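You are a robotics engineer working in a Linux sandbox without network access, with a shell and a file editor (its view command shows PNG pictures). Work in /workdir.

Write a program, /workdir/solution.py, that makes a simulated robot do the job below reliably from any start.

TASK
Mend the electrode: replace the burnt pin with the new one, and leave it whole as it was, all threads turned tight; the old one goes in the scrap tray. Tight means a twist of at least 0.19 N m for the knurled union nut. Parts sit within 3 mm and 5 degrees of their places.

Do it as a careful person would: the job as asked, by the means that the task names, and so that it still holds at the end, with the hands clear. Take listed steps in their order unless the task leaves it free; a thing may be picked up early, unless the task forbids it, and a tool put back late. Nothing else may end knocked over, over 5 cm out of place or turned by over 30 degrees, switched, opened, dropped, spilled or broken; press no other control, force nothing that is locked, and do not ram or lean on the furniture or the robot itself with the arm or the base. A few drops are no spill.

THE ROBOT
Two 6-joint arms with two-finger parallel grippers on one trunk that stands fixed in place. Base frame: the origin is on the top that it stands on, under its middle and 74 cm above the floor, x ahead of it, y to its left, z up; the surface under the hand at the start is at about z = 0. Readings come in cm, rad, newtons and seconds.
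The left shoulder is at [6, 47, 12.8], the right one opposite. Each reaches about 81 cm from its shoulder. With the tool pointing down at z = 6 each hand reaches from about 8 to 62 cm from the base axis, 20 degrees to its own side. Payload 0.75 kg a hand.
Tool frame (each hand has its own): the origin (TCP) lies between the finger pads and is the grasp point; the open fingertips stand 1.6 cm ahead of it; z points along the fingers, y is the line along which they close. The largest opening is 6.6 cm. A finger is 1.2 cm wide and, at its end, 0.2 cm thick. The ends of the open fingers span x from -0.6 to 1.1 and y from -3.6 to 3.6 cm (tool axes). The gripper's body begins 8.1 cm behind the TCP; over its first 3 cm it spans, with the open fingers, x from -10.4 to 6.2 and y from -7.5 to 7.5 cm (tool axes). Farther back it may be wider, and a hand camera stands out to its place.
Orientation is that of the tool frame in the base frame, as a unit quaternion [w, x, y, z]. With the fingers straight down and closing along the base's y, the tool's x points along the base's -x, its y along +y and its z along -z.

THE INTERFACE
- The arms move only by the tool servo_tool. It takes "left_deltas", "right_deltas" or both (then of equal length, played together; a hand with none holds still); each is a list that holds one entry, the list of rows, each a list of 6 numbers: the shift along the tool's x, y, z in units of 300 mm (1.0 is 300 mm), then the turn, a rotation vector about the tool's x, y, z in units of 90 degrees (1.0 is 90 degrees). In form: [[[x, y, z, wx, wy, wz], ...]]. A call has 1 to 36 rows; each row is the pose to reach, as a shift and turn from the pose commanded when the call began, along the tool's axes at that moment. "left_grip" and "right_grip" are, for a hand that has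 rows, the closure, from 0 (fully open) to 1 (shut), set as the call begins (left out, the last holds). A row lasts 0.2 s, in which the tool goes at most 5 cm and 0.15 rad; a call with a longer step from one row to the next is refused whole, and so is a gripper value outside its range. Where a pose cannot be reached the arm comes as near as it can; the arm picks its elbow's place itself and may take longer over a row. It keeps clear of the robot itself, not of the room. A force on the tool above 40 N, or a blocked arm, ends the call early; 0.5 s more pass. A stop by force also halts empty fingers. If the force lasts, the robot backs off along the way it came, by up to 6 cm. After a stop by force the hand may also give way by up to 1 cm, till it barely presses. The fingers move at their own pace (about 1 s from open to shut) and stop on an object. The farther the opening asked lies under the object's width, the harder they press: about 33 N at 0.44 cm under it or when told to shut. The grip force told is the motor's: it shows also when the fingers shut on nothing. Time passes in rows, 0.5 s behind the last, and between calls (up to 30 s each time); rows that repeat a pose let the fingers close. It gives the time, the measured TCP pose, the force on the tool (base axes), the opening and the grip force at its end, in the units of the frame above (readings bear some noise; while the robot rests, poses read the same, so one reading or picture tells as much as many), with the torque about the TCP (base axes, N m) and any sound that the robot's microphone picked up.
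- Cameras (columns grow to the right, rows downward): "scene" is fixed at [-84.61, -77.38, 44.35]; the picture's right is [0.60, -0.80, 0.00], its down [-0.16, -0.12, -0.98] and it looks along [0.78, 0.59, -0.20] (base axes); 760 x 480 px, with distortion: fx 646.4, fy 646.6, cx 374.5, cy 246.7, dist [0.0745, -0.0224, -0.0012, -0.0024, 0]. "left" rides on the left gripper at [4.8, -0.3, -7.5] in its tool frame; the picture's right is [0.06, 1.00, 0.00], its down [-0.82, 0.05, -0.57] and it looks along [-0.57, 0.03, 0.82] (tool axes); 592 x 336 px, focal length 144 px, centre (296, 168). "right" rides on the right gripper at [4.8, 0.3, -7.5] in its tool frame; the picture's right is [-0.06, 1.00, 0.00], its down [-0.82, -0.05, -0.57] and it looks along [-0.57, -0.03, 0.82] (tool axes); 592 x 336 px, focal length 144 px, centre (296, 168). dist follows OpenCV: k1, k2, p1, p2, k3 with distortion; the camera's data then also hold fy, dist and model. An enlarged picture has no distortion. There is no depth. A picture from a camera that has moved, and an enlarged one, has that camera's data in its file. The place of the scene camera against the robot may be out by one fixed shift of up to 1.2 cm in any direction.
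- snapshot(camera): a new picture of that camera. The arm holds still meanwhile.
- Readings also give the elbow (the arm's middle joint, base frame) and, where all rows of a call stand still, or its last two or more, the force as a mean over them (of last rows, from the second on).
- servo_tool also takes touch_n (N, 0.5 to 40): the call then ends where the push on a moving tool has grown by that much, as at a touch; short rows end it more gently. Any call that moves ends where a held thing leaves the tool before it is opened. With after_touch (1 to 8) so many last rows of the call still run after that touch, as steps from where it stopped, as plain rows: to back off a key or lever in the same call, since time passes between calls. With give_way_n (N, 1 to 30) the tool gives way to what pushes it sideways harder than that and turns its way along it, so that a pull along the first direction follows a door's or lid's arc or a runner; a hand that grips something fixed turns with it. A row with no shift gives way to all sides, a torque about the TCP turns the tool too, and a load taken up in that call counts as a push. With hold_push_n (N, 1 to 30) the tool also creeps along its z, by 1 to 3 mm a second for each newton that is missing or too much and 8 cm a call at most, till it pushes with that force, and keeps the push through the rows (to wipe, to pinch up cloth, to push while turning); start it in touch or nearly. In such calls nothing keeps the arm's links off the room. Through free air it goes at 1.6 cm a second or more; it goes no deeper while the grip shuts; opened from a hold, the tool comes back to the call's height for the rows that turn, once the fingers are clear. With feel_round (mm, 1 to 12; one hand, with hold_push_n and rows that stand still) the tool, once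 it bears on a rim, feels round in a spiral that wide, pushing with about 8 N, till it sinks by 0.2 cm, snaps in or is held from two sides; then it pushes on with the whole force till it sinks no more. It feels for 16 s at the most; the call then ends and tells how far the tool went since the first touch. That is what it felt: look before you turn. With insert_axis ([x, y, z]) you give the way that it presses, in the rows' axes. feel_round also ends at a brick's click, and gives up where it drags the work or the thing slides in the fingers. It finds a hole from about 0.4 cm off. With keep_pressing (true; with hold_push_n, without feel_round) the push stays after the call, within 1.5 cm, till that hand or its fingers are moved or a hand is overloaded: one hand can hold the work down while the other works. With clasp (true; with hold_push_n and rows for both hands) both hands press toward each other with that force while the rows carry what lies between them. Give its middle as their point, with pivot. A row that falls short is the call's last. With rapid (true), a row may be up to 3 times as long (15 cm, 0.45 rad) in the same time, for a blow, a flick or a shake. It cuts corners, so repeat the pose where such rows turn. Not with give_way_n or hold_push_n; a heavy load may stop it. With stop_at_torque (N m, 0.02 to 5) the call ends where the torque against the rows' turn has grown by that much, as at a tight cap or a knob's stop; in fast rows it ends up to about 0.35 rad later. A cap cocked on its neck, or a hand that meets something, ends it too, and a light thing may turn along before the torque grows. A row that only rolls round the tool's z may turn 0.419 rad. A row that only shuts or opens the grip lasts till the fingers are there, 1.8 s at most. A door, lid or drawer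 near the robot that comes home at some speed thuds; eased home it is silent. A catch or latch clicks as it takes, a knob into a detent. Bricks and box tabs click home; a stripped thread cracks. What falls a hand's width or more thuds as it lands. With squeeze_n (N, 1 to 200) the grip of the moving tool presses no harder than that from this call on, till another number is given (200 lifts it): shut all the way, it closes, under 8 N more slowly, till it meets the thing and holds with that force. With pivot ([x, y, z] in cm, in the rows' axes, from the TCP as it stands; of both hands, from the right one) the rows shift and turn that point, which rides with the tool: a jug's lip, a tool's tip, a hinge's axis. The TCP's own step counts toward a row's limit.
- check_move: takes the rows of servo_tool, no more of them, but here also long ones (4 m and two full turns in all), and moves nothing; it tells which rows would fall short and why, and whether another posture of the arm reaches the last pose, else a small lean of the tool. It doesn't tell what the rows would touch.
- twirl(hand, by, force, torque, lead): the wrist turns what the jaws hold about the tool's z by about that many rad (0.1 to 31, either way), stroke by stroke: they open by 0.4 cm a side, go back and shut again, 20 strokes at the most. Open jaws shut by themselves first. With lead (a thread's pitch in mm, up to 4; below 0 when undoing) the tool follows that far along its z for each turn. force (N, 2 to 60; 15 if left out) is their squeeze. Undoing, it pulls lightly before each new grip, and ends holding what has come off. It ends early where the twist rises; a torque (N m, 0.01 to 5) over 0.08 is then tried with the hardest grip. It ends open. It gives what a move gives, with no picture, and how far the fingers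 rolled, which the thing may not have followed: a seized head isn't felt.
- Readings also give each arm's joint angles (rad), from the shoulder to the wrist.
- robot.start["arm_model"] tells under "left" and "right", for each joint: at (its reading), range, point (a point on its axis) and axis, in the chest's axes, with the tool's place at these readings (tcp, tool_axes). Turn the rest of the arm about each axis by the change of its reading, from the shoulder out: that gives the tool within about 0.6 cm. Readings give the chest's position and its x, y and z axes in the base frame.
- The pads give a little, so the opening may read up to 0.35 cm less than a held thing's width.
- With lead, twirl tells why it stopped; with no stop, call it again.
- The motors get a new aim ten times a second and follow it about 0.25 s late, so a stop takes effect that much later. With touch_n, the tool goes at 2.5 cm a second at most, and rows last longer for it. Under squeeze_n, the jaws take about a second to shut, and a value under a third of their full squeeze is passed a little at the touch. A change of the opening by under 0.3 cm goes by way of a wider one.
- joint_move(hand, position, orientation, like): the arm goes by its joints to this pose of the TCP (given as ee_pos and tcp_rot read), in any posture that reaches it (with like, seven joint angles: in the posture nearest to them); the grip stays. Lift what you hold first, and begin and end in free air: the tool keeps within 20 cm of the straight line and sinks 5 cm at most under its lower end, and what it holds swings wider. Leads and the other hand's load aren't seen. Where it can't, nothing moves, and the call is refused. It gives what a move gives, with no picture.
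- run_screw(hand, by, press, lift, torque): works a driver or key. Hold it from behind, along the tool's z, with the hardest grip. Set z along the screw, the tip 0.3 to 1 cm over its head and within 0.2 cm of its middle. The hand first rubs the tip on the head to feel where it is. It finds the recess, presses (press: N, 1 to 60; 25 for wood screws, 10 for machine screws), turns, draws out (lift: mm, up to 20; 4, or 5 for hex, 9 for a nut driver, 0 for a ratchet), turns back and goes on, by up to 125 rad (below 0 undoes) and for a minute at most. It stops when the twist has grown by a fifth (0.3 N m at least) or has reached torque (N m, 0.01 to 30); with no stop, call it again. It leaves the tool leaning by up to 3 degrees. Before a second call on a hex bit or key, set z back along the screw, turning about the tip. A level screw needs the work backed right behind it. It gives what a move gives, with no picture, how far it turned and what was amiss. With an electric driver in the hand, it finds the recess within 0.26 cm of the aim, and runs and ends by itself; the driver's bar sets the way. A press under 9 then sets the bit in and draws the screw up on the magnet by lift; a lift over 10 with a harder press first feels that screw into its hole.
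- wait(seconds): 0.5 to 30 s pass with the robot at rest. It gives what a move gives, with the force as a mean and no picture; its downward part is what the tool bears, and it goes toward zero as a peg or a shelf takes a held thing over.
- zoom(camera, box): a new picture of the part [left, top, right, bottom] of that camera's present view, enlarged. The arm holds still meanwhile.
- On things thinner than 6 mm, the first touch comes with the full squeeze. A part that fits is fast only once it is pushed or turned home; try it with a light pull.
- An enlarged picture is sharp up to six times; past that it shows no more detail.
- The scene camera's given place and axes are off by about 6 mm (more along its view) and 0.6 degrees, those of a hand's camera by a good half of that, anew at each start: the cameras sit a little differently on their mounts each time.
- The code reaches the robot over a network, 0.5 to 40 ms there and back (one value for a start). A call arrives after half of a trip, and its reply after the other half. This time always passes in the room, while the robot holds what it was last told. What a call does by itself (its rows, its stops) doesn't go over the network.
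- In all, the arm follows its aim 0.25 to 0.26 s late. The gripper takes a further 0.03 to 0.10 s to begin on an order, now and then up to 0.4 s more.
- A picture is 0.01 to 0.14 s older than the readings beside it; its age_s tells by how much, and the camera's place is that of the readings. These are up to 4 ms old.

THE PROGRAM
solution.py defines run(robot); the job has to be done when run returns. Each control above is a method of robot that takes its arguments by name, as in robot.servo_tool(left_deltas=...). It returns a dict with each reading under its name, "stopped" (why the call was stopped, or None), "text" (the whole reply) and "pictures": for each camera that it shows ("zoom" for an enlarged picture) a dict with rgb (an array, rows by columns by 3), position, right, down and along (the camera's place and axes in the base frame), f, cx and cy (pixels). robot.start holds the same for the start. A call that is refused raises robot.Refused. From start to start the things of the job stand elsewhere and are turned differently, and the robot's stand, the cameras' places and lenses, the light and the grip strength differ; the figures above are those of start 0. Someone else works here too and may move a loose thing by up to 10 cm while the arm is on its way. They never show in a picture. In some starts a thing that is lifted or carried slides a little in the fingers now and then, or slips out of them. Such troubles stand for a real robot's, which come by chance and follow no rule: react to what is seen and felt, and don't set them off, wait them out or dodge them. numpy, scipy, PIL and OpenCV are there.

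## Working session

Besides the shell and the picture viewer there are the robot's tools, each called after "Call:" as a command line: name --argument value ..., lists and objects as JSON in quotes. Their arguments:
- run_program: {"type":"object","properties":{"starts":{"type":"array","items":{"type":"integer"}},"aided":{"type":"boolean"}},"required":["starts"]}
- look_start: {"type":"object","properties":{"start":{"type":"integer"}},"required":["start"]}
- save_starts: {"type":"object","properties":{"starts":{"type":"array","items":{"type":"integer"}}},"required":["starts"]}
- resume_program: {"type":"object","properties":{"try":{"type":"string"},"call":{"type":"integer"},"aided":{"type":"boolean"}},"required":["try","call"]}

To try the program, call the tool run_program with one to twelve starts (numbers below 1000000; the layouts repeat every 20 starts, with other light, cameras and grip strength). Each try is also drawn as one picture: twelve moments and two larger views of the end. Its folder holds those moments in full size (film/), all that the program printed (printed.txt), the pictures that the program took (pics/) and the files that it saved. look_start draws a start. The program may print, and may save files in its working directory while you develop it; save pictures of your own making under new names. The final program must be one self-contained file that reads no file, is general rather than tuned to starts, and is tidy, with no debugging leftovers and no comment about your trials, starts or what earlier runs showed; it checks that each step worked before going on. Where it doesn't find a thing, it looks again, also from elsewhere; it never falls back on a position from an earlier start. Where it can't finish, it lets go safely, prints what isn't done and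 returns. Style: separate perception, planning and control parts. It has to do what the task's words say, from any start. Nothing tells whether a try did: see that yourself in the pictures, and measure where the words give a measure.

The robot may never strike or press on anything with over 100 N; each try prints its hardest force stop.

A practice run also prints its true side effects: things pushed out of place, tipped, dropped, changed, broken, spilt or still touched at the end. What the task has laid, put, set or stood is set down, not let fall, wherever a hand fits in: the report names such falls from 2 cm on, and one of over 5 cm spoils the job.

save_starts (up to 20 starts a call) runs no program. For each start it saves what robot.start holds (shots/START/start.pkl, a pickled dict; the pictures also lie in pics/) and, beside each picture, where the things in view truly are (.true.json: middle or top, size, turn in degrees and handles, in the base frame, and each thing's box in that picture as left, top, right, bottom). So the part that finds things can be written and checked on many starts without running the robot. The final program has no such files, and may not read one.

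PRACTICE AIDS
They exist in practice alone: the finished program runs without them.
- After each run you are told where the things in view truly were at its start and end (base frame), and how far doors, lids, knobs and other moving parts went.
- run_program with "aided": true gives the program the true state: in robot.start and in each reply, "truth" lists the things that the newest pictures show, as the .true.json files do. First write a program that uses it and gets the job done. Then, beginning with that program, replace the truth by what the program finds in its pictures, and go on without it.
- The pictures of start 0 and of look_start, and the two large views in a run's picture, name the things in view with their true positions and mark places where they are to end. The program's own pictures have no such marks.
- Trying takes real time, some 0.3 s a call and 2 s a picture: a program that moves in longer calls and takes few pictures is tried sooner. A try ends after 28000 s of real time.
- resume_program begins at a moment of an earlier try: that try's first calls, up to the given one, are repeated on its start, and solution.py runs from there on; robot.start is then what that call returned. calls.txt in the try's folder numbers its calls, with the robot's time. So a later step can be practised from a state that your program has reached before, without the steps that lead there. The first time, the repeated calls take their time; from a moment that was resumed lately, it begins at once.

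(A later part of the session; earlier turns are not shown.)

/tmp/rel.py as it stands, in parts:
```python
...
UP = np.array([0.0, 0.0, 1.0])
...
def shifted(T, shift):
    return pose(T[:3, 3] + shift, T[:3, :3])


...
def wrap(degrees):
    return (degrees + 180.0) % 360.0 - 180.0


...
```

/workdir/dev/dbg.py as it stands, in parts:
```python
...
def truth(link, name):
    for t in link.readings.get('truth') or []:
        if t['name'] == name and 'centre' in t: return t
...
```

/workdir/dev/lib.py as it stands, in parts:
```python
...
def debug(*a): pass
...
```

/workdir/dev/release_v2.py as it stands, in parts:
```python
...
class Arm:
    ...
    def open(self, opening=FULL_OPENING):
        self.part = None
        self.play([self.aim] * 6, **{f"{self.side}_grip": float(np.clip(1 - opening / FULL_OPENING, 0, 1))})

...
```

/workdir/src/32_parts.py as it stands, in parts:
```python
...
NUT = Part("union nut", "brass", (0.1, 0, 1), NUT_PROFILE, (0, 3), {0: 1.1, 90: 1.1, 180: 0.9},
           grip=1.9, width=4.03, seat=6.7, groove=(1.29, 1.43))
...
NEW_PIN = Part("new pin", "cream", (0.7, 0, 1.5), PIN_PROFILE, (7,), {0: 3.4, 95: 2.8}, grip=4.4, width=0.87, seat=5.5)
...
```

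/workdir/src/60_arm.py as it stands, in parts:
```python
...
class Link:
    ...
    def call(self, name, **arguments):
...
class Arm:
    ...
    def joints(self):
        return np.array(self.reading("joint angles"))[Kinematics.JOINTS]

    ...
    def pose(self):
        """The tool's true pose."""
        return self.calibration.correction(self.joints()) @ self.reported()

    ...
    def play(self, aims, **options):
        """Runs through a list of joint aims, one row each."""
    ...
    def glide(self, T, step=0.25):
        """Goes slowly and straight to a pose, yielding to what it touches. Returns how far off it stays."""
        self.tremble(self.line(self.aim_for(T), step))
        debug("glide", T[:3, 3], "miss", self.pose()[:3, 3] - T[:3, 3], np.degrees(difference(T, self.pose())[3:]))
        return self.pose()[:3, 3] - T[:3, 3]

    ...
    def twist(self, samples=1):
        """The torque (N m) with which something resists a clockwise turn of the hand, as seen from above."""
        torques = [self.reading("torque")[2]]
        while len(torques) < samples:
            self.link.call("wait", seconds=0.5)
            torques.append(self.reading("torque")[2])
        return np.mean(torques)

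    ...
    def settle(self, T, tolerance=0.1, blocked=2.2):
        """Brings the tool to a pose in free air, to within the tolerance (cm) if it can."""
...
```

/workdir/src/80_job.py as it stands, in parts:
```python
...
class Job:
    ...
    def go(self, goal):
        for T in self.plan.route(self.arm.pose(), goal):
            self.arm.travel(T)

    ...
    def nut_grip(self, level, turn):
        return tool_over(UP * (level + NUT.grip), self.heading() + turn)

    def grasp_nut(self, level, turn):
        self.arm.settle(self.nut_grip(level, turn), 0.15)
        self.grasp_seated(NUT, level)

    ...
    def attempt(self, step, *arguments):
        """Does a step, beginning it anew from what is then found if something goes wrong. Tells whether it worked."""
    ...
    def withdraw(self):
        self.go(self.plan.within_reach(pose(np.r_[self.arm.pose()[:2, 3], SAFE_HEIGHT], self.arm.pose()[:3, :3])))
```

View /workdir/runs/052_start304/film.png

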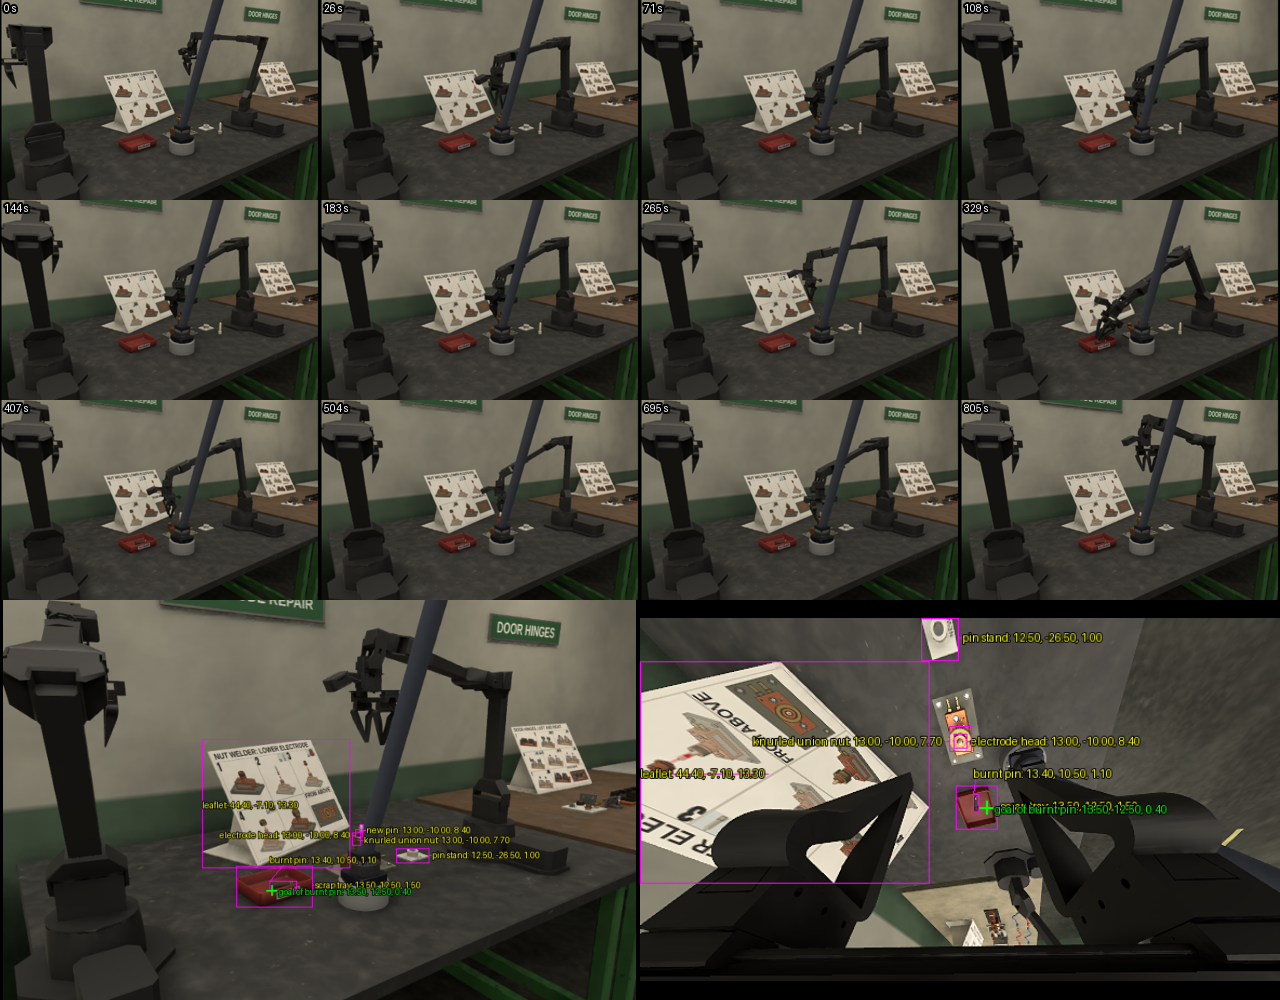

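Call:
run_program --starts '[310,311,312,313,314,315,316,317,318,319]'

```text
start 310: the program ran to its end; ended at 782 s after 363 calls; force stops 0; side effects: none; picture: runs/053_start310/film.png
truly, at the start (base frame, cm): new pin middle [24.4, -2.3, 2.9], turned -67.0 degrees; electrode head middle [18.0, -10.0, 8.4], turned -90.0 degrees; knurled union nut middle [18.0, -10.0, 7.7], turned -90.0 degrees; burnt pin middle [18.0, -10.0, 8.4], turned -90.0 degrees; scrap tray top [18.5, 12.5, 0.4], turned -87.0 degrees; leaflet middle [44.2, -3.2, 13.3], turned -105.0 degrees; scrap tray middle [18.5, 12.5, 1.5], turned -87.0 degrees; pin stand middle [17.5, -26.5, 1.0], turned -90.0 degrees
truly, at the end (base frame, cm): new pin middle [18.0, -10.0, 8.4], turned -63.0 degrees; electrode head middle [18.0, -10.0, 8.4], turned -86.0 degrees; knurled union nut middle [18.0, -10.0, 7.7], turned -123.0 degrees; burnt pin middle [18.5, 10.5, 1.1], turned 75.0 degrees; scrap tray top [18.5, 12.5, 0.4], turned -87.0 degrees; pin stand middle [17.5, -26.5, 1.0], turned -90.0 degrees; leaflet middle [44.2, -3.2, 13.3], turned -105.0 degrees; scrap tray middle [18.5, 12.5, 1.5], turned -87.0 degrees
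The union nut is tight: the wrist read 0.48 N m.
The electrode is mended.

start 311: the program ran to its end; ended at 892 s after 426 calls; force stops 0; side effects: none; picture: runs/053_start311/film.png
truly, at the start (base frame, cm): new pin middle [17.2, -23.5, 2.9], turned -100.0 degrees; electrode head middle [13.0, 0.0, 8.4], turned -90.0 degrees; knurled union nut middle [13.0, 0.0, 7.7], turned -90.0 degrees; burnt pin middle [13.0, 0.0, 8.4], turned -90.0 degrees; scrap tray top [13.5, 22.5, 0.4], turned -87.0 degrees; leaflet middle [38.1, 12.8, 13.3], turned -95.0 degrees; scrap tray middle [13.5, 22.5, 1.5], turned -87.0 degrees; pin stand middle [12.5, -16.5, 1.0], turned -90.0 degrees
truly, at the end (base frame, cm): new pin middle [13.0, 0.0, 8.4], turned -86.0 degrees; electrode head middle [13.0, 0.0, 8.4], turned -51.0 degrees; knurled union nut middle [13.0, 0.0, 7.7], turned 52.0 degrees; burnt pin middle [13.3, 20.3, 1.1], turned 11.0 degrees; scrap tray top [13.5, 22.5, 0.4], turned -87.0 degrees; pin stand middle [12.5, -16.5, 1.0], turned -90.0 degrees; leaflet middle [38.1, 12.8, 13.3], turned -95.0 degrees; scrap tray middle [13.5, 22.5, 1.5], turned -87.0 degrees
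Trouble: the union nut is no longer where it was.
The union nut is tight: the wrist read 0.61 N m.
The electrode is mended.

start 312: the program ran to its end; ended at 871 s after 403 calls; force stops 0; side effects: none; picture: runs/053_start312/film.png
truly, at the start (base frame, cm): new pin middle [8.0, -26.1, 2.9], turned 164.0 degrees; electrode head middle [23.0, 0.0, 8.4], turned -90.0 degrees; knurled union nut middle [23.0, 0.0, 7.7], turned -90.0 degrees; burnt pin middle [23.0, 0.0, 8.4], turned -90.0 degrees; scrap tray top [23.5, 22.5, 0.4], turned -87.0 degrees; leaflet middle [47.7, -12.4, 13.3], turned -82.0 degrees; scrap tray middle [23.5, 22.5, 1.5], turned -87.0 degrees; pin stand middle [22.5, -16.5, 1.0], turned -90.0 degrees
truly, at the end (base frame, cm): new pin middle [23.0, 0.0, 8.4], turned 152.0 degrees; electrode head middle [23.0, 0.0, 8.4], turned -41.0 degrees; knurled union nut middle [23.0, 0.0, 7.7], turned 55.0 degrees; burnt pin middle [23.2, 20.7, 1.1], turned 8.0 degrees; scrap tray top [23.5, 22.5, 0.4], turned -87.0 degrees; pin stand middle [22.5, -16.5, 1.0], turned -90.0 degrees; leaflet middle [47.7, -12.4, 13.3], turned -82.0 degrees; scrap tray middle [23.5, 22.5, 1.5], turned -87.0 degrees
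The union nut is tight: the wrist read 0.57 N m.
The electrode is mended.

start 313: the program ran to its end; ended at 811 s after 383 calls; force stops 0; side effects: none; picture: runs/053_start313/film.png
truly, at the start (base frame, cm): new pin middle [0.5, -21.2, 2.9], turned 60.0 degrees; electrode head middle [13.0, -10.0, 8.4], turned -90.0 degrees; knurled union nut middle [13.0, -10.0, 7.7], turned -90.0 degrees; burnt pin middle [13.0, -10.0, 8.4], turned -90.0 degrees; leaflet middle [44.1, -16.2, 13.3], turned -80.0 degrees; pin stand middle [12.5, -26.5, 1.0], turned -90.0 degrees
truly, at the end (base frame, cm): new pin middle [13.0, -10.0, 8.4], turned 39.0 degrees; electrode head middle [13.0, -10.0, 8.4], turned -40.0 degrees; knurled union nut middle [13.0, -10.0, 7.7], turned 85.0 degrees; burnt pin middle [13.4, 10.4, 1.1], turned 90.0 degrees; scrap tray top [13.5, 12.5, 0.4], turned -87.0 degrees; pin stand middle [12.5, -26.5, 1.0], turned -90.0 degrees; leaflet middle [44.1, -16.2, 13.3], turned -80.0 degrees; scrap tray middle [13.5, 12.5, 1.5], turned -87.0 degrees
Trouble: the electrode head is no longer where it was.
The union nut is tight: the wrist read 0.62 N m.
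The electrode is mended.

start 314: the program ran to its end; ended at 850 s after 402 calls; force stops 0; side effects: none; picture: runs/053_start314/film.png
truly, at the start (base frame, cm): new pin middle [6.1, 8.6, 2.9], turned 3.0 degrees; electrode head middle [13.0, 0.0, 8.4], turned -90.0 degrees; knurled union nut middle [13.0, 0.0, 7.7], turned -90.0 degrees; burnt pin middle [13.0, 0.0, 8.4], turned -90.0 degrees; scrap tray top [13.5, 22.5, 0.4], turned -87.0 degrees; leaflet middle [47.1, -10.6, 13.3], turned -79.0 degrees; pin stand middle [12.5, -16.5, 1.0], turned -90.0 degrees; scrap tray middle [13.5, 22.5, 1.5], turned -87.0 degrees
truly, at the end (base frame, cm): new pin middle [13.0, 0.0, 8.4], turned 23.0 degrees; electrode head middle [13.0, 0.0, 8.4], turned -23.0 degrees; knurled union nut middle [13.0, 0.0, 7.7], turned 123.0 degrees; burnt pin middle [13.0, 20.2, 1.1], turned 5.0 degrees; scrap tray top [13.5, 22.5, 0.4], turned -87.0 degrees; pin stand middle [12.5, -16.5, 1.0], turned -90.0 degrees; scrap tray middle [13.5, 22.5, 1.5], turned -87.0 degrees; leaflet middle [47.1, -10.6, 13.3], turned -79.0 degrees
Trouble: the union nut slipped out of the fingers.
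The union nut is tight: the wrist read 0.60 N m.
The electrode is mended.

start 315: the program ran to its end; ended at 791 s after 383 calls; force stops 0; side effects: none; picture: runs/053_start315/film.png
truly, at the start (base frame, cm): new pin middle [22.8, -15.7, 2.9], turned -69.0 degrees; electrode head middle [13.0, -10.0, 8.4], turned -90.0 degrees; knurled union nut middle [13.0, -10.0, 7.7], turned -90.0 degrees; burnt pin middle [13.0, -10.0, 8.4], turned -90.0 degrees; scrap tray top [13.5, 12.5, 0.4], turned -87.0 degrees; leaflet middle [45.8, -6.7, 13.3], turned -100.0 degrees; pin stand middle [12.5, -26.5, 1.0], turned -90.0 degrees
truly, at the end (base frame, cm): new pin middle [13.0, -10.0, 8.4], turned -52.0 degrees; electrode head middle [13.0, -10.0, 8.4], turned -92.0 degrees; knurled union nut middle [13.0, -10.0, 7.7], turned -120.0 degrees; burnt pin middle [13.2, 10.8, 1.1], turned 17.0 degrees; scrap tray top [13.5, 12.5, 0.4], turned -87.0 degrees; pin stand middle [12.5, -26.5, 1.0], turned -90.0 degrees; scrap tray middle [13.5, 12.5, 1.5], turned -87.0 degrees; leaflet middle [45.8, -6.7, 13.3], turned -100.0 degrees
The union nut is tight: the wrist read 0.74 N m.
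The electrode is mended.

start 316: the program ran to its end; ended at 870 s after 415 calls; force stops 0; side effects: none; picture: runs/053_start316/film.png
truly, at the start (base frame, cm): new pin middle [16.7, -21.4, 2.9], turned -110.0 degrees; electrode head middle [23.0, 0.0, 8.4], turned -90.0 degrees; knurled union nut middle [23.0, 0.0, 7.7], turned -90.0 degrees; burnt pin middle [23.0, 0.0, 8.4], turned -90.0 degrees; scrap tray top [23.5, 22.5, 0.4], turned -87.0 degrees; leaflet middle [46.8, 2.0, 13.3], turned -98.0 degrees; scrap tray middle [23.5, 22.5, 1.5], turned -87.0 degrees; pin stand middle [22.5, -16.5, 1.0], turned -90.0 degrees
truly, at the end (base frame, cm): new pin middle [23.0, 0.0, 8.4], turned -106.0 degrees; electrode head middle [23.0, 0.0, 8.4], turned -84.0 degrees; knurled union nut middle [23.0, 0.0, 7.7], turned -124.0 degrees; burnt pin middle [23.3, 20.2, 1.1], turned 130.0 degrees; scrap tray top [23.5, 22.5, 0.4], turned -87.0 degrees; leaflet middle [46.8, 2.0, 13.3], turned -98.0 degrees; pin stand middle [22.5, -16.5, 1.0], turned -90.0 degrees; scrap tray middle [23.5, 22.5, 1.5], turned -87.0 degrees
Trouble: the place on the table is no longer free.
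The union nut is tight: the wrist read 0.66 N m.
The electrode is mended.

start 317: the program ran to its end; ended at 917 s after 445 calls; force stops 0; side effects: none; picture: runs/053_start317/film.png
truly, at the start (base frame, cm): new pin middle [21.6, -35.2, 2.9], turned -66.0 degrees; electrode head middle [23.0, -10.0, 8.4], turned -90.0 degrees; knurled union nut middle [23.0, -10.0, 7.7], turned -90.0 degrees; burnt pin middle [23.0, -10.0, 8.4], turned -90.0 degrees; leaflet middle [48.4, -11.4, 13.3], turned -69.0 degrees; pin stand middle [22.5, -26.5, 1.0], turned -90.0 degrees
truly, at the end (base frame, cm): new pin middle [23.0, -10.0, 8.4], turned -37.0 degrees; electrode head middle [23.0, -10.0, 8.4], turned -8.0 degrees; knurled union nut middle [23.0, -10.0, 7.7], turned -25.0 degrees; burnt pin middle [22.8, 10.3, 1.1], turned -9.0 degrees; scrap tray top [23.5, 12.5, 0.4], turned -87.0 degrees; pin stand middle [22.5, -26.5, 1.0], turned -90.0 degrees; leaflet middle [48.4, -11.4, 13.3], turned -69.0 degrees; scrap tray middle [23.5, 12.5, 1.5], turned -87.0 degrees
Trouble: the electrode head is no longer where it was.
The union nut is tight: the wrist read 0.55 N m.
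The electrode is mended.

start 318: the program ran to its end; ended at 785 s after 367 calls; force stops 0; side effects: none; picture: runs/053_start318/film.png
truly, at the start (base frame, cm): new pin middle [19.6, -0.1, 2.9], turned -140.0 degrees; electrode head middle [13.0, -10.0, 8.4], turned -90.0 degrees; knurled union nut middle [13.0, -10.0, 7.7], turned -90.0 degrees; burnt pin middle [13.0, -10.0, 8.4], turned -90.0 degrees; scrap tray top [13.5, 12.5, 0.4], turned -87.0 degrees; leaflet middle [44.3, -14.0, 13.3], turned -92.0 degrees; pin stand middle [12.5, -26.5, 1.0], turned -90.0 degrees
truly, at the end (base frame, cm): new pin middle [13.0, -10.0, 8.4], turned -134.0 degrees; electrode head middle [13.0, -10.0, 8.4], turned -37.0 degrees; knurled union nut middle [13.0, -10.0, 7.7], turned 62.0 degrees; burnt pin middle [13.3, 10.2, 1.1], turned 14.0 degrees; scrap tray top [13.5, 12.5, 0.4], turned -87.0 degrees; pin stand middle [12.5, -26.5, 1.0], turned -90.0 degrees; leaflet middle [44.3, -14.0, 13.3], turned -92.0 degrees; scrap tray middle [13.5, 12.5, 1.5], turned -87.0 degrees
The union nut is tight: the wrist read 0.60 N m.
The electrode is mended.

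start 319: the program ran to its end; ended at 907 s after 432 calls; force stops 0; side effects: none; picture: runs/053_start319/film.png
truly, at the start (base frame, cm): new pin middle [12.6, -20.3, 2.9], turned -71.0 degrees; electrode head middle [28.0, -5.0, 8.4], turned -90.0 degrees; knurled union nut middle [28.0, -5.0, 7.7], turned -90.0 degrees; burnt pin middle [28.0, -5.0, 8.4], turned -90.0 degrees; scrap tray top [28.5, 17.5, 0.4], turned -87.0 degrees; pin stand middle [27.5, -21.5, 1.0], turned -90.0 degrees; leaflet middle [52.3, -14.3, 13.3], turned -85.0 degrees; scrap tray middle [28.5, 17.5, 1.5], turned -87.0 degrees
truly, at the end (base frame, cm): new pin middle [28.0, -5.0, 8.4], turned -85.0 degrees; electrode head middle [28.0, -5.0, 8.4], turned -81.0 degrees; knurled union nut middle [28.0, -5.0, 7.7], turned -141.0 degrees; burnt pin middle [27.6, 15.8, 1.1], turned -13.0 degrees; scrap tray top [28.5, 17.5, 0.4], turned -87.0 degrees; pin stand middle [27.5, -21.5, 1.0], turned -90.0 degrees; leaflet middle [52.3, -14.3, 13.3], turned -85.0 degrees; scrap tray middle [28.5, 17.5, 1.5], turned -87.0 degrees
Trouble: the union nut slipped out of the fingers.
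The union nut is tight: the wrist read 0.46 N m.
The electrode is mended.
```

```bash
cd /workdir
cat dev/dbg.py dev/build.sh; head -5 runs/052_start301/calls.txt; tail -5 runs/052_start301/calls.txt
python3 - <<'E'
import glob,re,numpy as np
for d in sorted(glob.glob('/workdir/runs/03[24]_*')):
    try: L=[l.split() for l in open(d+'/out.txt') if l.startswith('screw')]
    except Exception: continue
    if not L: continue
    t=np.array([[float(l[1]),float(l[3]),float(l[5])] for l in L])
    free=t[(t[:,0]>300)&(t[:,0]<1300)]
    print(d[-13:], 'free mean %.2f sd %.2f max %.2f | lag %.1f | final %.2f at %d lag %.1f'%(free[:,1].mean(),free[:,1].std(),free[:,1].max(),free[:,2].mean(),t[-1,1],t[-1,0],t[-1,2]), np.round(t[-7:,1],2))
E
```

```text
import pickle
np.set_printoptions(precision=2, suppress=True, linewidth=200)
_out = open('out.txt', 'w')
_pics = []
def debug(*a):
    print(*[round(float(x), 3) if isinstance(x, (float, np.floating)) else x for x in a], file=_out, flush=True)
def keep(arm, data, picture):
    _pics.append(dict(data=data, side=arm.side, camera=picture.camera, tool=arm.pose(), opening=arm.opening(), mount=arm.calibration.mount(), joints=arm.joints(), table=picture.table, part=arm.part and arm.part.name, held=arm.held,
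                      truth=arm.link.readings.get('truth'), bench=arm.calibration.bench(), call=_n[0]))
    debug('  pic', len(_pics) - 1, 'call', _n[0])
    pickle.dump(_pics[-1], open('p%03d.pkl' % (len(_pics) - 1), 'wb')); _pics[-1] = None
_n = [0]
_call = Link.call
def _logged(self, name, **k):
    r = _call(self, name, **k); _n[0] += 1
    std = ('stops so far', 'time', 'left_', 'right_', 'chest ', 'right joints', 'left joints')
    extra = [l for l in r['text'].split('\n') if not l.startswith(std)]
    if name not in ('zoom', 'snapshot') and (extra or r['stopped']):
        debug('   [%d %s]' % (_n[0], name), r['stopped'], '|', ' / '.join(extra)[:600])
    return r
Link.call = _logged
def truth(link, name):
    for t in link.readings.get('truth') or []:
        if t['name'] == name and 'centre' in t: return t
def state(a, tag=''):
    T = a.pose(); debug(tag, 't', a.link.readings['time'], 'p', T[:3, 3], 'z', T[:3, 2] * 57.3, 'roll', a.joints()[5], 'F', a.reading('wrist_force'), a.reading('torque'), 'w', a.opening(), a.reading('finger_force'))
_TN={'union nut':'knurled union nut'}
def tell(link, arm):
    t = arm.part and truth(link, _TN.get(arm.part.name, arm.part.name))
    if t:
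        c = np.array(t['centre']) - np.round(arm.calibration.bench()[:3, 3] * (1, 1, 0) / 5 - (0.6, 0, 0)) * 5 - (3, 0, 0)
        debug('   truth', t['centre'], 'tilt', t['tilt'], 'true-believed', c - arm.part.middle(arm.pose() @ arm.held))
import io
class _P(pickle.Pickler):
    def persistent_id(self, o):
        if isinstance(o, type) and globals().get(o.__name__) is o and o.__module__ == Link.__module__: return o.__name__
        if o is _robot[0]: return '@robot'
        for n in ('NUT','HEAD','NEW_PIN','BURNT_PIN'):
            if o is globals()[n]: return n
        if callable(o) and getattr(o, '__module__', None) == Link.__module__ and hasattr(o, '__code__'): return o.__name__
    def reducer_override(self, o):
        if type(o).__module__ == Link.__module__ and not isinstance(o, type) and not callable(o): return (object.__new__, (type(o),), o.__dict__)
        return NotImplemented
class _U(pickle.Unpickler):
    def persistent_load(self, n): return _robot[0] if n == '@robot' else globals()[n]
_robot = [object()]
def checkpoint(link, obj, tag=''):
    _robot[0] = link.robot
    _P(open('ck%d.pkl' % _n[0], 'wb')).dump((_n[0], obj)); debug('CHECKPOINT', _n[0], tag)
def restore(robot, path):
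    _robot[0] = robot
    _n[0], obj = _U(open('/workdir/runs/' + path + '.pkl', 'rb')).load()
    return obj
def scene_zoom(link, P, half=56):
    d=_scene[0]; q=np.array([d['right'],d['down'],d['along']])@(np.array(P)-d['position']); u=q[:2]/q[2]*d['f']+[d['cx'],d['cy']]
    link.call('zoom',camera='scene',box=[int(u[0]-half),int(u[1]-half*.63),int(u[0]+half),int(u[1]+half*.63)])
_scene = [None]
#!/bin/bash
cd /workdir; cat src/*.py dev/dbg.py "$@" > solution.py; python3 -m py_compile solution.py
1 6.4 s servo_tool
2 9.0 s servo_tool
3 9.0 s zoom
4 9.2 s snapshot
5 12.8 s servo_tool
379 820.1 s servo_tool
380 821.5 s servo_tool
381 821.5 s zoom
382 821.9 s zoom
383 824.8 s servo_tool
/032_start208 free mean -0.00 sd 0.06 max 0.14 | lag -0.3 | final 0.46 at 1442 lag -12.7 [0.13 0.41 0.4  0.42 0.22 0.24 0.46]
/032_start240 free mean 0.01 sd 0.07 max 0.14 | lag -3.8 | final 0.57 at 1442 lag -26.2 [0.2  0.39 0.44 0.15 0.38 0.18 0.57]
/032_start241 free mean 0.01 sd 0.06 max 0.15 | lag 0.6 | final 0.45 at 1443 lag -14.9 [0.22 0.29 0.27 0.27 0.43 0.29 0.45]
/032_start243 free mean 0.03 sd 0.07 max 0.17 | lag -8.5 | final 0.47 at 1430 lag -21.0 [0.21 0.36 0.39 0.42 0.35 0.39 0.47]
/032_start244 free mean 0.02 sd 0.06 max 0.14 | lag -3.4 | final 0.64 at 1450 lag -23.9 [0.2  0.22 0.42 0.2  0.38 0.36 0.64]
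/032_start245 free mean 0.03 sd 0.07 max 0.18 | lag -1.9 | final 0.62 at 1442 lag -22.8 [0.16 0.38 0.39 0.35 0.39 0.41 0.62]
/032_start246 free mean 0.03 sd 0.08 max 0.16 | lag -7.3 | final 0.61 at 1450 lag -32.0 [0.38 0.39 0.34 0.35 0.31 0.37 0.61]
/032_start247 free mean 0.04 sd 0.06 max 0.15 | lag -2.7 | final 0.75 at 1434 lag -23.5 [0.37 0.23 0.38 0.22 0.19 0.43 0.75]
/032_start248 free mean 0.05 sd 0.07 max 0.17 | lag -0.5 | final 0.56 at 1444 lag -22.5 [0.26 0.29 0.19 0.44 0.35 0.43 0.56]
/032_start249 free mean 0.05 sd 0.04 max 0.11 | lag -1.5 | final 0.63 at 1444 lag -27.7 [0.41 0.4  0.41 0.42 0.45 0.41 0.63]
s/032_start94 free mean 0.02 sd 0.06 max 0.12 | lag -7.7 | final 0.67 at 1459 lag -33.4 [0.4  0.43 0.2  0.41 0.4  0.38 0.67]
034_start1000 free mean 0.02 sd 0.07 max 0.13 | lag -0.8 | final 0.64 at 1442 lag -19.0 [0.2  0.38 0.41 0.38 0.4  0.37 0.64]
034_start1007 free mean 0.04 sd 0.07 max 0.20 | lag -3.1 | final 0.59 at 1458 lag -26.2 [ 0.1  -0.12  0.25  0.42  0.45  0.41  0.59]
034_start1013 free mean 0.02 sd 0.05 max 0.13 | lag -7.3 | final 0.60 at 1454 lag -28.1 [0.42 0.41 0.42 0.4  0.42 0.42 0.6 ]
034_start1014 free mean 0.03 sd 0.07 max 0.16 | lag -5.5 | final 0.49 at 1437 lag -21.4 [0.42 0.39 0.4  0.35 0.42 0.44 0.49]
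034_start1018 free mean 0.02 sd 0.04 max 0.12 | lag -3.4 | final 0.61 at 1442 lag -24.7 [0.2  0.37 0.14 0.21 0.37 0.43 0.61]
/034_start242 free mean -0.01 sd 0.07 max 0.15 | lag -1.0 | final 0.54 at 1448 lag -21.5 [0.44 0.37 0.26 0.34 0.3  0.36 0.54]
/034_start243 free mean 0.04 sd 0.07 max 0.16 | lag -5.1 | final 0.46 at 1437 lag -17.5 [0.25 0.43 0.42 0.37 0.45 0.39 0.46]
```

```bash
cd /workdir; cat > dev/z1.py <<'E'

def run(robot):
    job = Job(robot); arm = job.arm
    for s in (job.park_idle_arm, job.find_welder, job.calibrate): job.attempt(s)
    level = NUT.seat; turn = -20.0
    job.go(shifted(job.nut_grip(level, turn), 6 * UP)); arm.open()
    arm.settle(shifted(job.nut_grip(level, turn), 2.5 * UP), 0.25)
    job.grasp_nut(level, turn)
    arm.glide(arm.pose())
    base = arm.aim.copy(); q0 = arm.joints()[5]
    def nut():
        r = job.link.call('zoom', camera='right', box=[250, 130, 349, 186])
        t = truth(job.link, 'knurled union nut')
        return t and {k: v for k, v in t.items() if k in ('turn', 'turn_deg', 'yaw', 'centre')}
    job.link.call('zoom', camera='right', box=[250, 130, 349, 186])
    debug(truth(job.link, 'knurled union nut'))
    a = 0.0
    def step(d, tag):
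        nonlocal a
        a += d
        aim = base + np.r_[np.zeros(5), np.radians(a)]
        arm.play([aim] * 3)
        debug('Z', tag, round(a, 1), 'q', round(np.degrees(arm.joints()[5] - q0), 2), 'tw', round(arm.twist(), 3), nut())
        return arm.twist()
    for k in range(30):
        if abs(step(0.7, 'A')) > 0.5: break
    for k in range(40): step(-1.5, 'B')
    for k in range(70):
        if abs(step(1.5, 'C')) > 0.55: break
    arm.glide(arm.pose()); arm.open(); job.withdraw()
E
dev/build.sh dev/z1.py; grep -n "def roll" -A4 src/60_arm.py
```

```text
111:    def roll(self, degrees):
112-        """Turns the empty hand about its fingers' direction, counterclockwise as seen from behind."""
113-        count = int(np.ceil(abs(degrees) / 21))
114-        self.play([self.aim - np.r_[np.zeros(5), np.radians(degrees) * (k + 1) / count] for k in range(count)])
115-
```

Call:
run_program --starts '[301]' --aided true

```text
start 301: the program ran to its end; ended at 182 s after 245 calls; force stops 0; side effects: none; picture: runs/054_start301/film.png
truly, at the start (base frame, cm): new pin middle [22.1, -18.8, 2.9], turned 74.0 degrees; electrode head middle [13.0, -5.0, 8.4], turned -90.0 degrees; knurled union nut middle [13.0, -5.0, 7.7], turned -90.0 degrees; burnt pin middle [13.0, -5.0, 8.4], turned -90.0 degrees; scrap tray top [13.5, 17.5, 0.4], turned -87.0 degrees; leaflet middle [45.1, 1.0, 13.3], turned -92.0 degrees; scrap tray middle [13.5, 17.5, 1.5], turned -87.0 degrees; pin stand middle [12.5, -21.5, 1.0], turned -90.0 degrees
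truly, at the end (base frame, cm): new pin middle [22.1, -18.8, 2.9], turned 74.0 degrees; electrode head middle [13.0, -5.0, 8.4], turned -90.0 degrees; knurled union nut middle [13.0, -5.0, 7.7], turned -90.0 degrees; burnt pin middle [13.0, -5.0, 8.4], turned -90.0 degrees; scrap tray top [13.5, 17.5, 0.4], turned -87.0 degrees; pin stand middle [12.5, -21.5, 1.0], turned -90.0 degrees; scrap tray middle [13.5, 17.5, 1.5], turned -87.0 degrees; leaflet middle [45.1, 1.0, 13.3], turned -92.0 degrees
```

```bash
cd /workdir; grep -A200 "^{" runs/054_start301/out.txt | cut -c1-200 | grep -v "^glide" | awk 'NR==1{print; next} {printf "%s %s q%s t%s %s%s| ", $2,$3,$5,$7,$(NF-1),$NF; if(NR%3==0) print ""}' | head -60
```

```text
{'name': 'knurled union nut', 'centre': [13.0, -5.0, 7.7], 'size': [4.2, 4.2, 1.9], 'yaw': -90.0, 'tilt': 0, 'foot_top_z': [6.7, 8.6]}
A 0.7 q0.0 t0.19 'yaw':-90.0}| A 1.4 q0.11 t0.44 'yaw':-90.0}| 
A 2.1 q1.09 t0.49 'yaw':-90.0}| A 2.8 q1.6 t0.47 'yaw':-90.0}| A 3.5 q2.64 t0.42 'yaw':-90.0}| 
A 4.2 q3.09 t0.43 'yaw':-90.0}| A 4.9 q3.72 t0.34 'yaw':-90.0}| A 5.6 q4.7 t0.36 'yaw':-90.0}| 
A 6.3 q5.33 t0.35 'yaw':-90.0}| A 7.0 q6.13 t0.32 'yaw':-90.0}| A 7.7 q6.82 t0.33 'yaw':-90.0}| 
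A 8.4 q7.91 t0.17 'yaw':-90.0}| A 9.1 q8.42 t0.2 'yaw':-90.0}| A 9.8 q9.4 t0.13 'yaw':-90.0}| 
A 10.5 q9.91 t0.17 'yaw':-90.0}| A 11.2 q10.49 t0.18 'yaw':-90.0}| A 11.9 q11.4 t0.25 'yaw':-90.0}| 
A 12.6 q11.69 t0.26 'yaw':-90.0}| A 13.3 q12.43 t0.31 'yaw':-90.0}| A 14.0 q13.01 t0.36 'yaw':-90.0}| 
A 14.7 q13.41 t0.38 'yaw':-90.0}| A 15.4 q14.5 t0.48 'yaw':-90.0}| A 16.1 q14.9 t0.44 'yaw':-90.0}| 
A 16.8 q15.7 t0.56 'yaw':-90.0}| B 15.3 q15.58 t0.05 'yaw':-90.0}| B 13.8 q14.78 t-0.47 'yaw':-89.0}| 
B 12.3 q12.89 t-0.39 'yaw':-88.0}| B 10.8 q11.92 t-0.44 'yaw':-87.0}| B 9.3 q10.2 t-0.43 'yaw':-85.0}| 
B 7.8 q8.59 t-0.45 'yaw':-83.0}| B 6.3 q6.93 t-0.43 'yaw':-82.0}| B 4.8 q5.9 t-0.44 'yaw':-81.0}| 
B 3.3 q4.3 t-0.4 'yaw':-79.0}| B 1.8 q2.69 t-0.38 'yaw':-78.0}| B 0.3 q0.8 t-0.38 'yaw':-76.0}| 
B -1.2 q-0.52 t-0.32 'yaw':-74.0}| B -2.7 q-2.01 t-0.33 'yaw':-73.0}| B -4.2 q-3.5 t-0.3 'yaw':-71.0}| 
B -5.7 q-4.98 t-0.31 'yaw':-70.0}| B -7.2 q-6.59 t-0.27 'yaw':-68.0}| B -8.7 q-8.31 t-0.26 'yaw':-67.0}| 
B -10.2 q-9.91 t-0.22 'yaw':-65.0}| B -11.7 q-11.52 t-0.21 'yaw':-63.0}| B -13.2 q-13.01 t-0.22 'yaw':-62.0}| 
B -14.7 q-14.09 t-0.17 'yaw':-61.0}| B -16.2 q-15.58 t-0.18 'yaw':-59.0}| B -17.7 q-17.19 t-0.17 'yaw':-58.0}| 
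B -19.2 q-18.79 t-0.16 'yaw':-56.0}| B -20.7 q-20.51 t-0.19 'yaw':-54.0}| B -22.2 q-21.6 t-0.16 'yaw':-53.0}| 
B -23.7 q-23.2 t-0.16 'yaw':-52.0}| B -25.2 q-24.69 t-0.15 'yaw':-50.0}| B -26.7 q-26.41 t-0.18 'yaw':-48.0}| 
B -28.2 q-28.02 t-0.15 'yaw':-47.0}| B -29.7 q-29.28 t-0.18 'yaw':-45.0}| B -31.2 q-31.0 t-0.19 'yaw':-44.0}| 
B -32.7 q-32.09 t-0.18 'yaw':-43.0}| B -34.2 q-33.58 t-0.18 'yaw':-41.0}| B -35.7 q-35.18 t-0.13 'yaw':-40.0}| 
B -37.2 q-36.78 t-0.16 'yaw':-38.0}| B -38.7 q-38.5 t-0.17 'yaw':-36.0}| B -40.2 q-39.59 t-0.18 'yaw':-35.0}| 
B -41.7 q-41.08 t-0.16 'yaw':-34.0}| B -43.2 q-42.69 t-0.16 'yaw':-32.0}| C -41.7 q-42.17 t0.17 'yaw':-33.0}| 
C -40.2 q-40.79 t0.16 'yaw':-34.0}| C -38.7 q-39.08 t0.15 'yaw':-36.0}| C -37.2 q-37.7 t0.12 'yaw':-37.0}| 
C -35.7 q-36.21 t0.16 'yaw':-39.0}| C -34.2 q-35.01 t0.15 'yaw':-40.0}| C -32.7 q-33.4 t0.18 'yaw':-41.0}| 
C -31.2 q-31.91 t0.16 'yaw':-43.0}| C -29.7 q-30.31 t0.2 'yaw':-44.0}| C -28.2 q-28.88 t0.17 'yaw':-46.0}| 
C -26.7 q-27.39 t0.15 'yaw':-47.0}| C -25.2 q-25.9 t0.14 'yaw':-49.0}| C -23.7 q-24.47 t0.21 'yaw':-50.0}| 
C -22.2 q-22.92 t0.16 'yaw':-52.0}| C -20.7 q-21.37 t0.13 'yaw':-53.0}| C -19.2 q-19.77 t0.18 'yaw':-55.0}| 
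C -17.7 q-18.28 t0.16 'yaw':-57.0}| C -16.2 q-16.67 t0.19 'yaw':-58.0}| C -14.7 q-15.18 t0.16 'yaw':-60.0}| 
C -13.2 q-13.69 t0.14 'yaw':-61.0}| C -11.7 q-12.2 t0.15 'yaw':-63.0}| C -10.2 q-10.71 t0.24 'yaw':-64.0}| 
C -8.7 q-9.28 t0.23 'yaw':-66.0}| C -7.2 q-7.91 t0.24 'yaw':-67.0}| C -5.7 q-6.47 t0.22 'yaw':-68.0}| 
C -4.2 q-5.21 t0.3 'yaw':-70.0}| C -2.7 q-3.61 t0.32 'yaw':-71.0}| C -1.2 q-2.29 t0.31 'yaw':-72.0}| 
C 0.3 q-0.69 t0.37 'yaw':-74.0}| C 1.8 q0.69 t0.36 'yaw':-76.0}| C 3.3 q2.29 t0.38 'yaw':-77.0}| 
C 4.8 q3.72 t0.41 'yaw':-79.0}| C 6.3 q5.1 t0.39 'yaw':-80.0}| C 7.8 q6.59 t0.47 'yaw':-81.0}| 
C 9.3 q8.02 t0.46 'yaw':-83.0}| C 10.8 q9.4 t0.45 'yaw':-84.0}| C 12.3 q10.89 t0.51 'yaw':-86.0}| 
C 13.8 q12.32 t0.51 'yaw':-87.0}| C 15.3 q14.09 t0.49 'yaw':-89.0}| C 16.8 q15.53 t0.52 'yaw':-90.0}| 
C 18.3 q16.73 t0.63 'yaw':-90.0}| 
```

```bash
cd /workdir
cat > dev/z2.py <<'E'

_jobs = []
_init = Job.__init__
def _remember(self, robot):
    _init(self, robot); _jobs.append(self)
Job.__init__ = _remember
_run = run
def run(robot):
    _run(robot)
    job = _jobs[0]; arm = job.arm
    if NUT not in job.on_electrode or NEW_PIN not in job.on_electrode: return
    def yaw():
        job.link.call('zoom', camera='right', box=[250, 130, 349, 186])
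        t = truth(job.link, 'knurled union nut'); return t['yaw'] if t else np.nan
    try:
        level = NUT.seat; turn = -20.0
        job.go(shifted(job.nut_grip(level, turn), 6 * UP)); arm.open()
        arm.settle(shifted(job.nut_grip(level, turn), 2.5 * UP), 0.25)
        y0 = yaw()
        job.grasp_nut(level, turn)
        base = arm.aim.copy(); top = 0
        for k in range(1, 30):
            arm.play([base + np.r_[np.zeros(5), np.radians(1.5 * k)]] * 3)
            top = max(top, arm.twist())
            if top > 0.6: break
        print('GAP', wrap(y0 - yaw()), 'top', top)
        arm.glide(arm.pose()); arm.open(); job.withdraw()
    except Trouble as t: print('GAP failed', t)
E
dev/build.sh dev/z2.py
```

```text
(no output)
```

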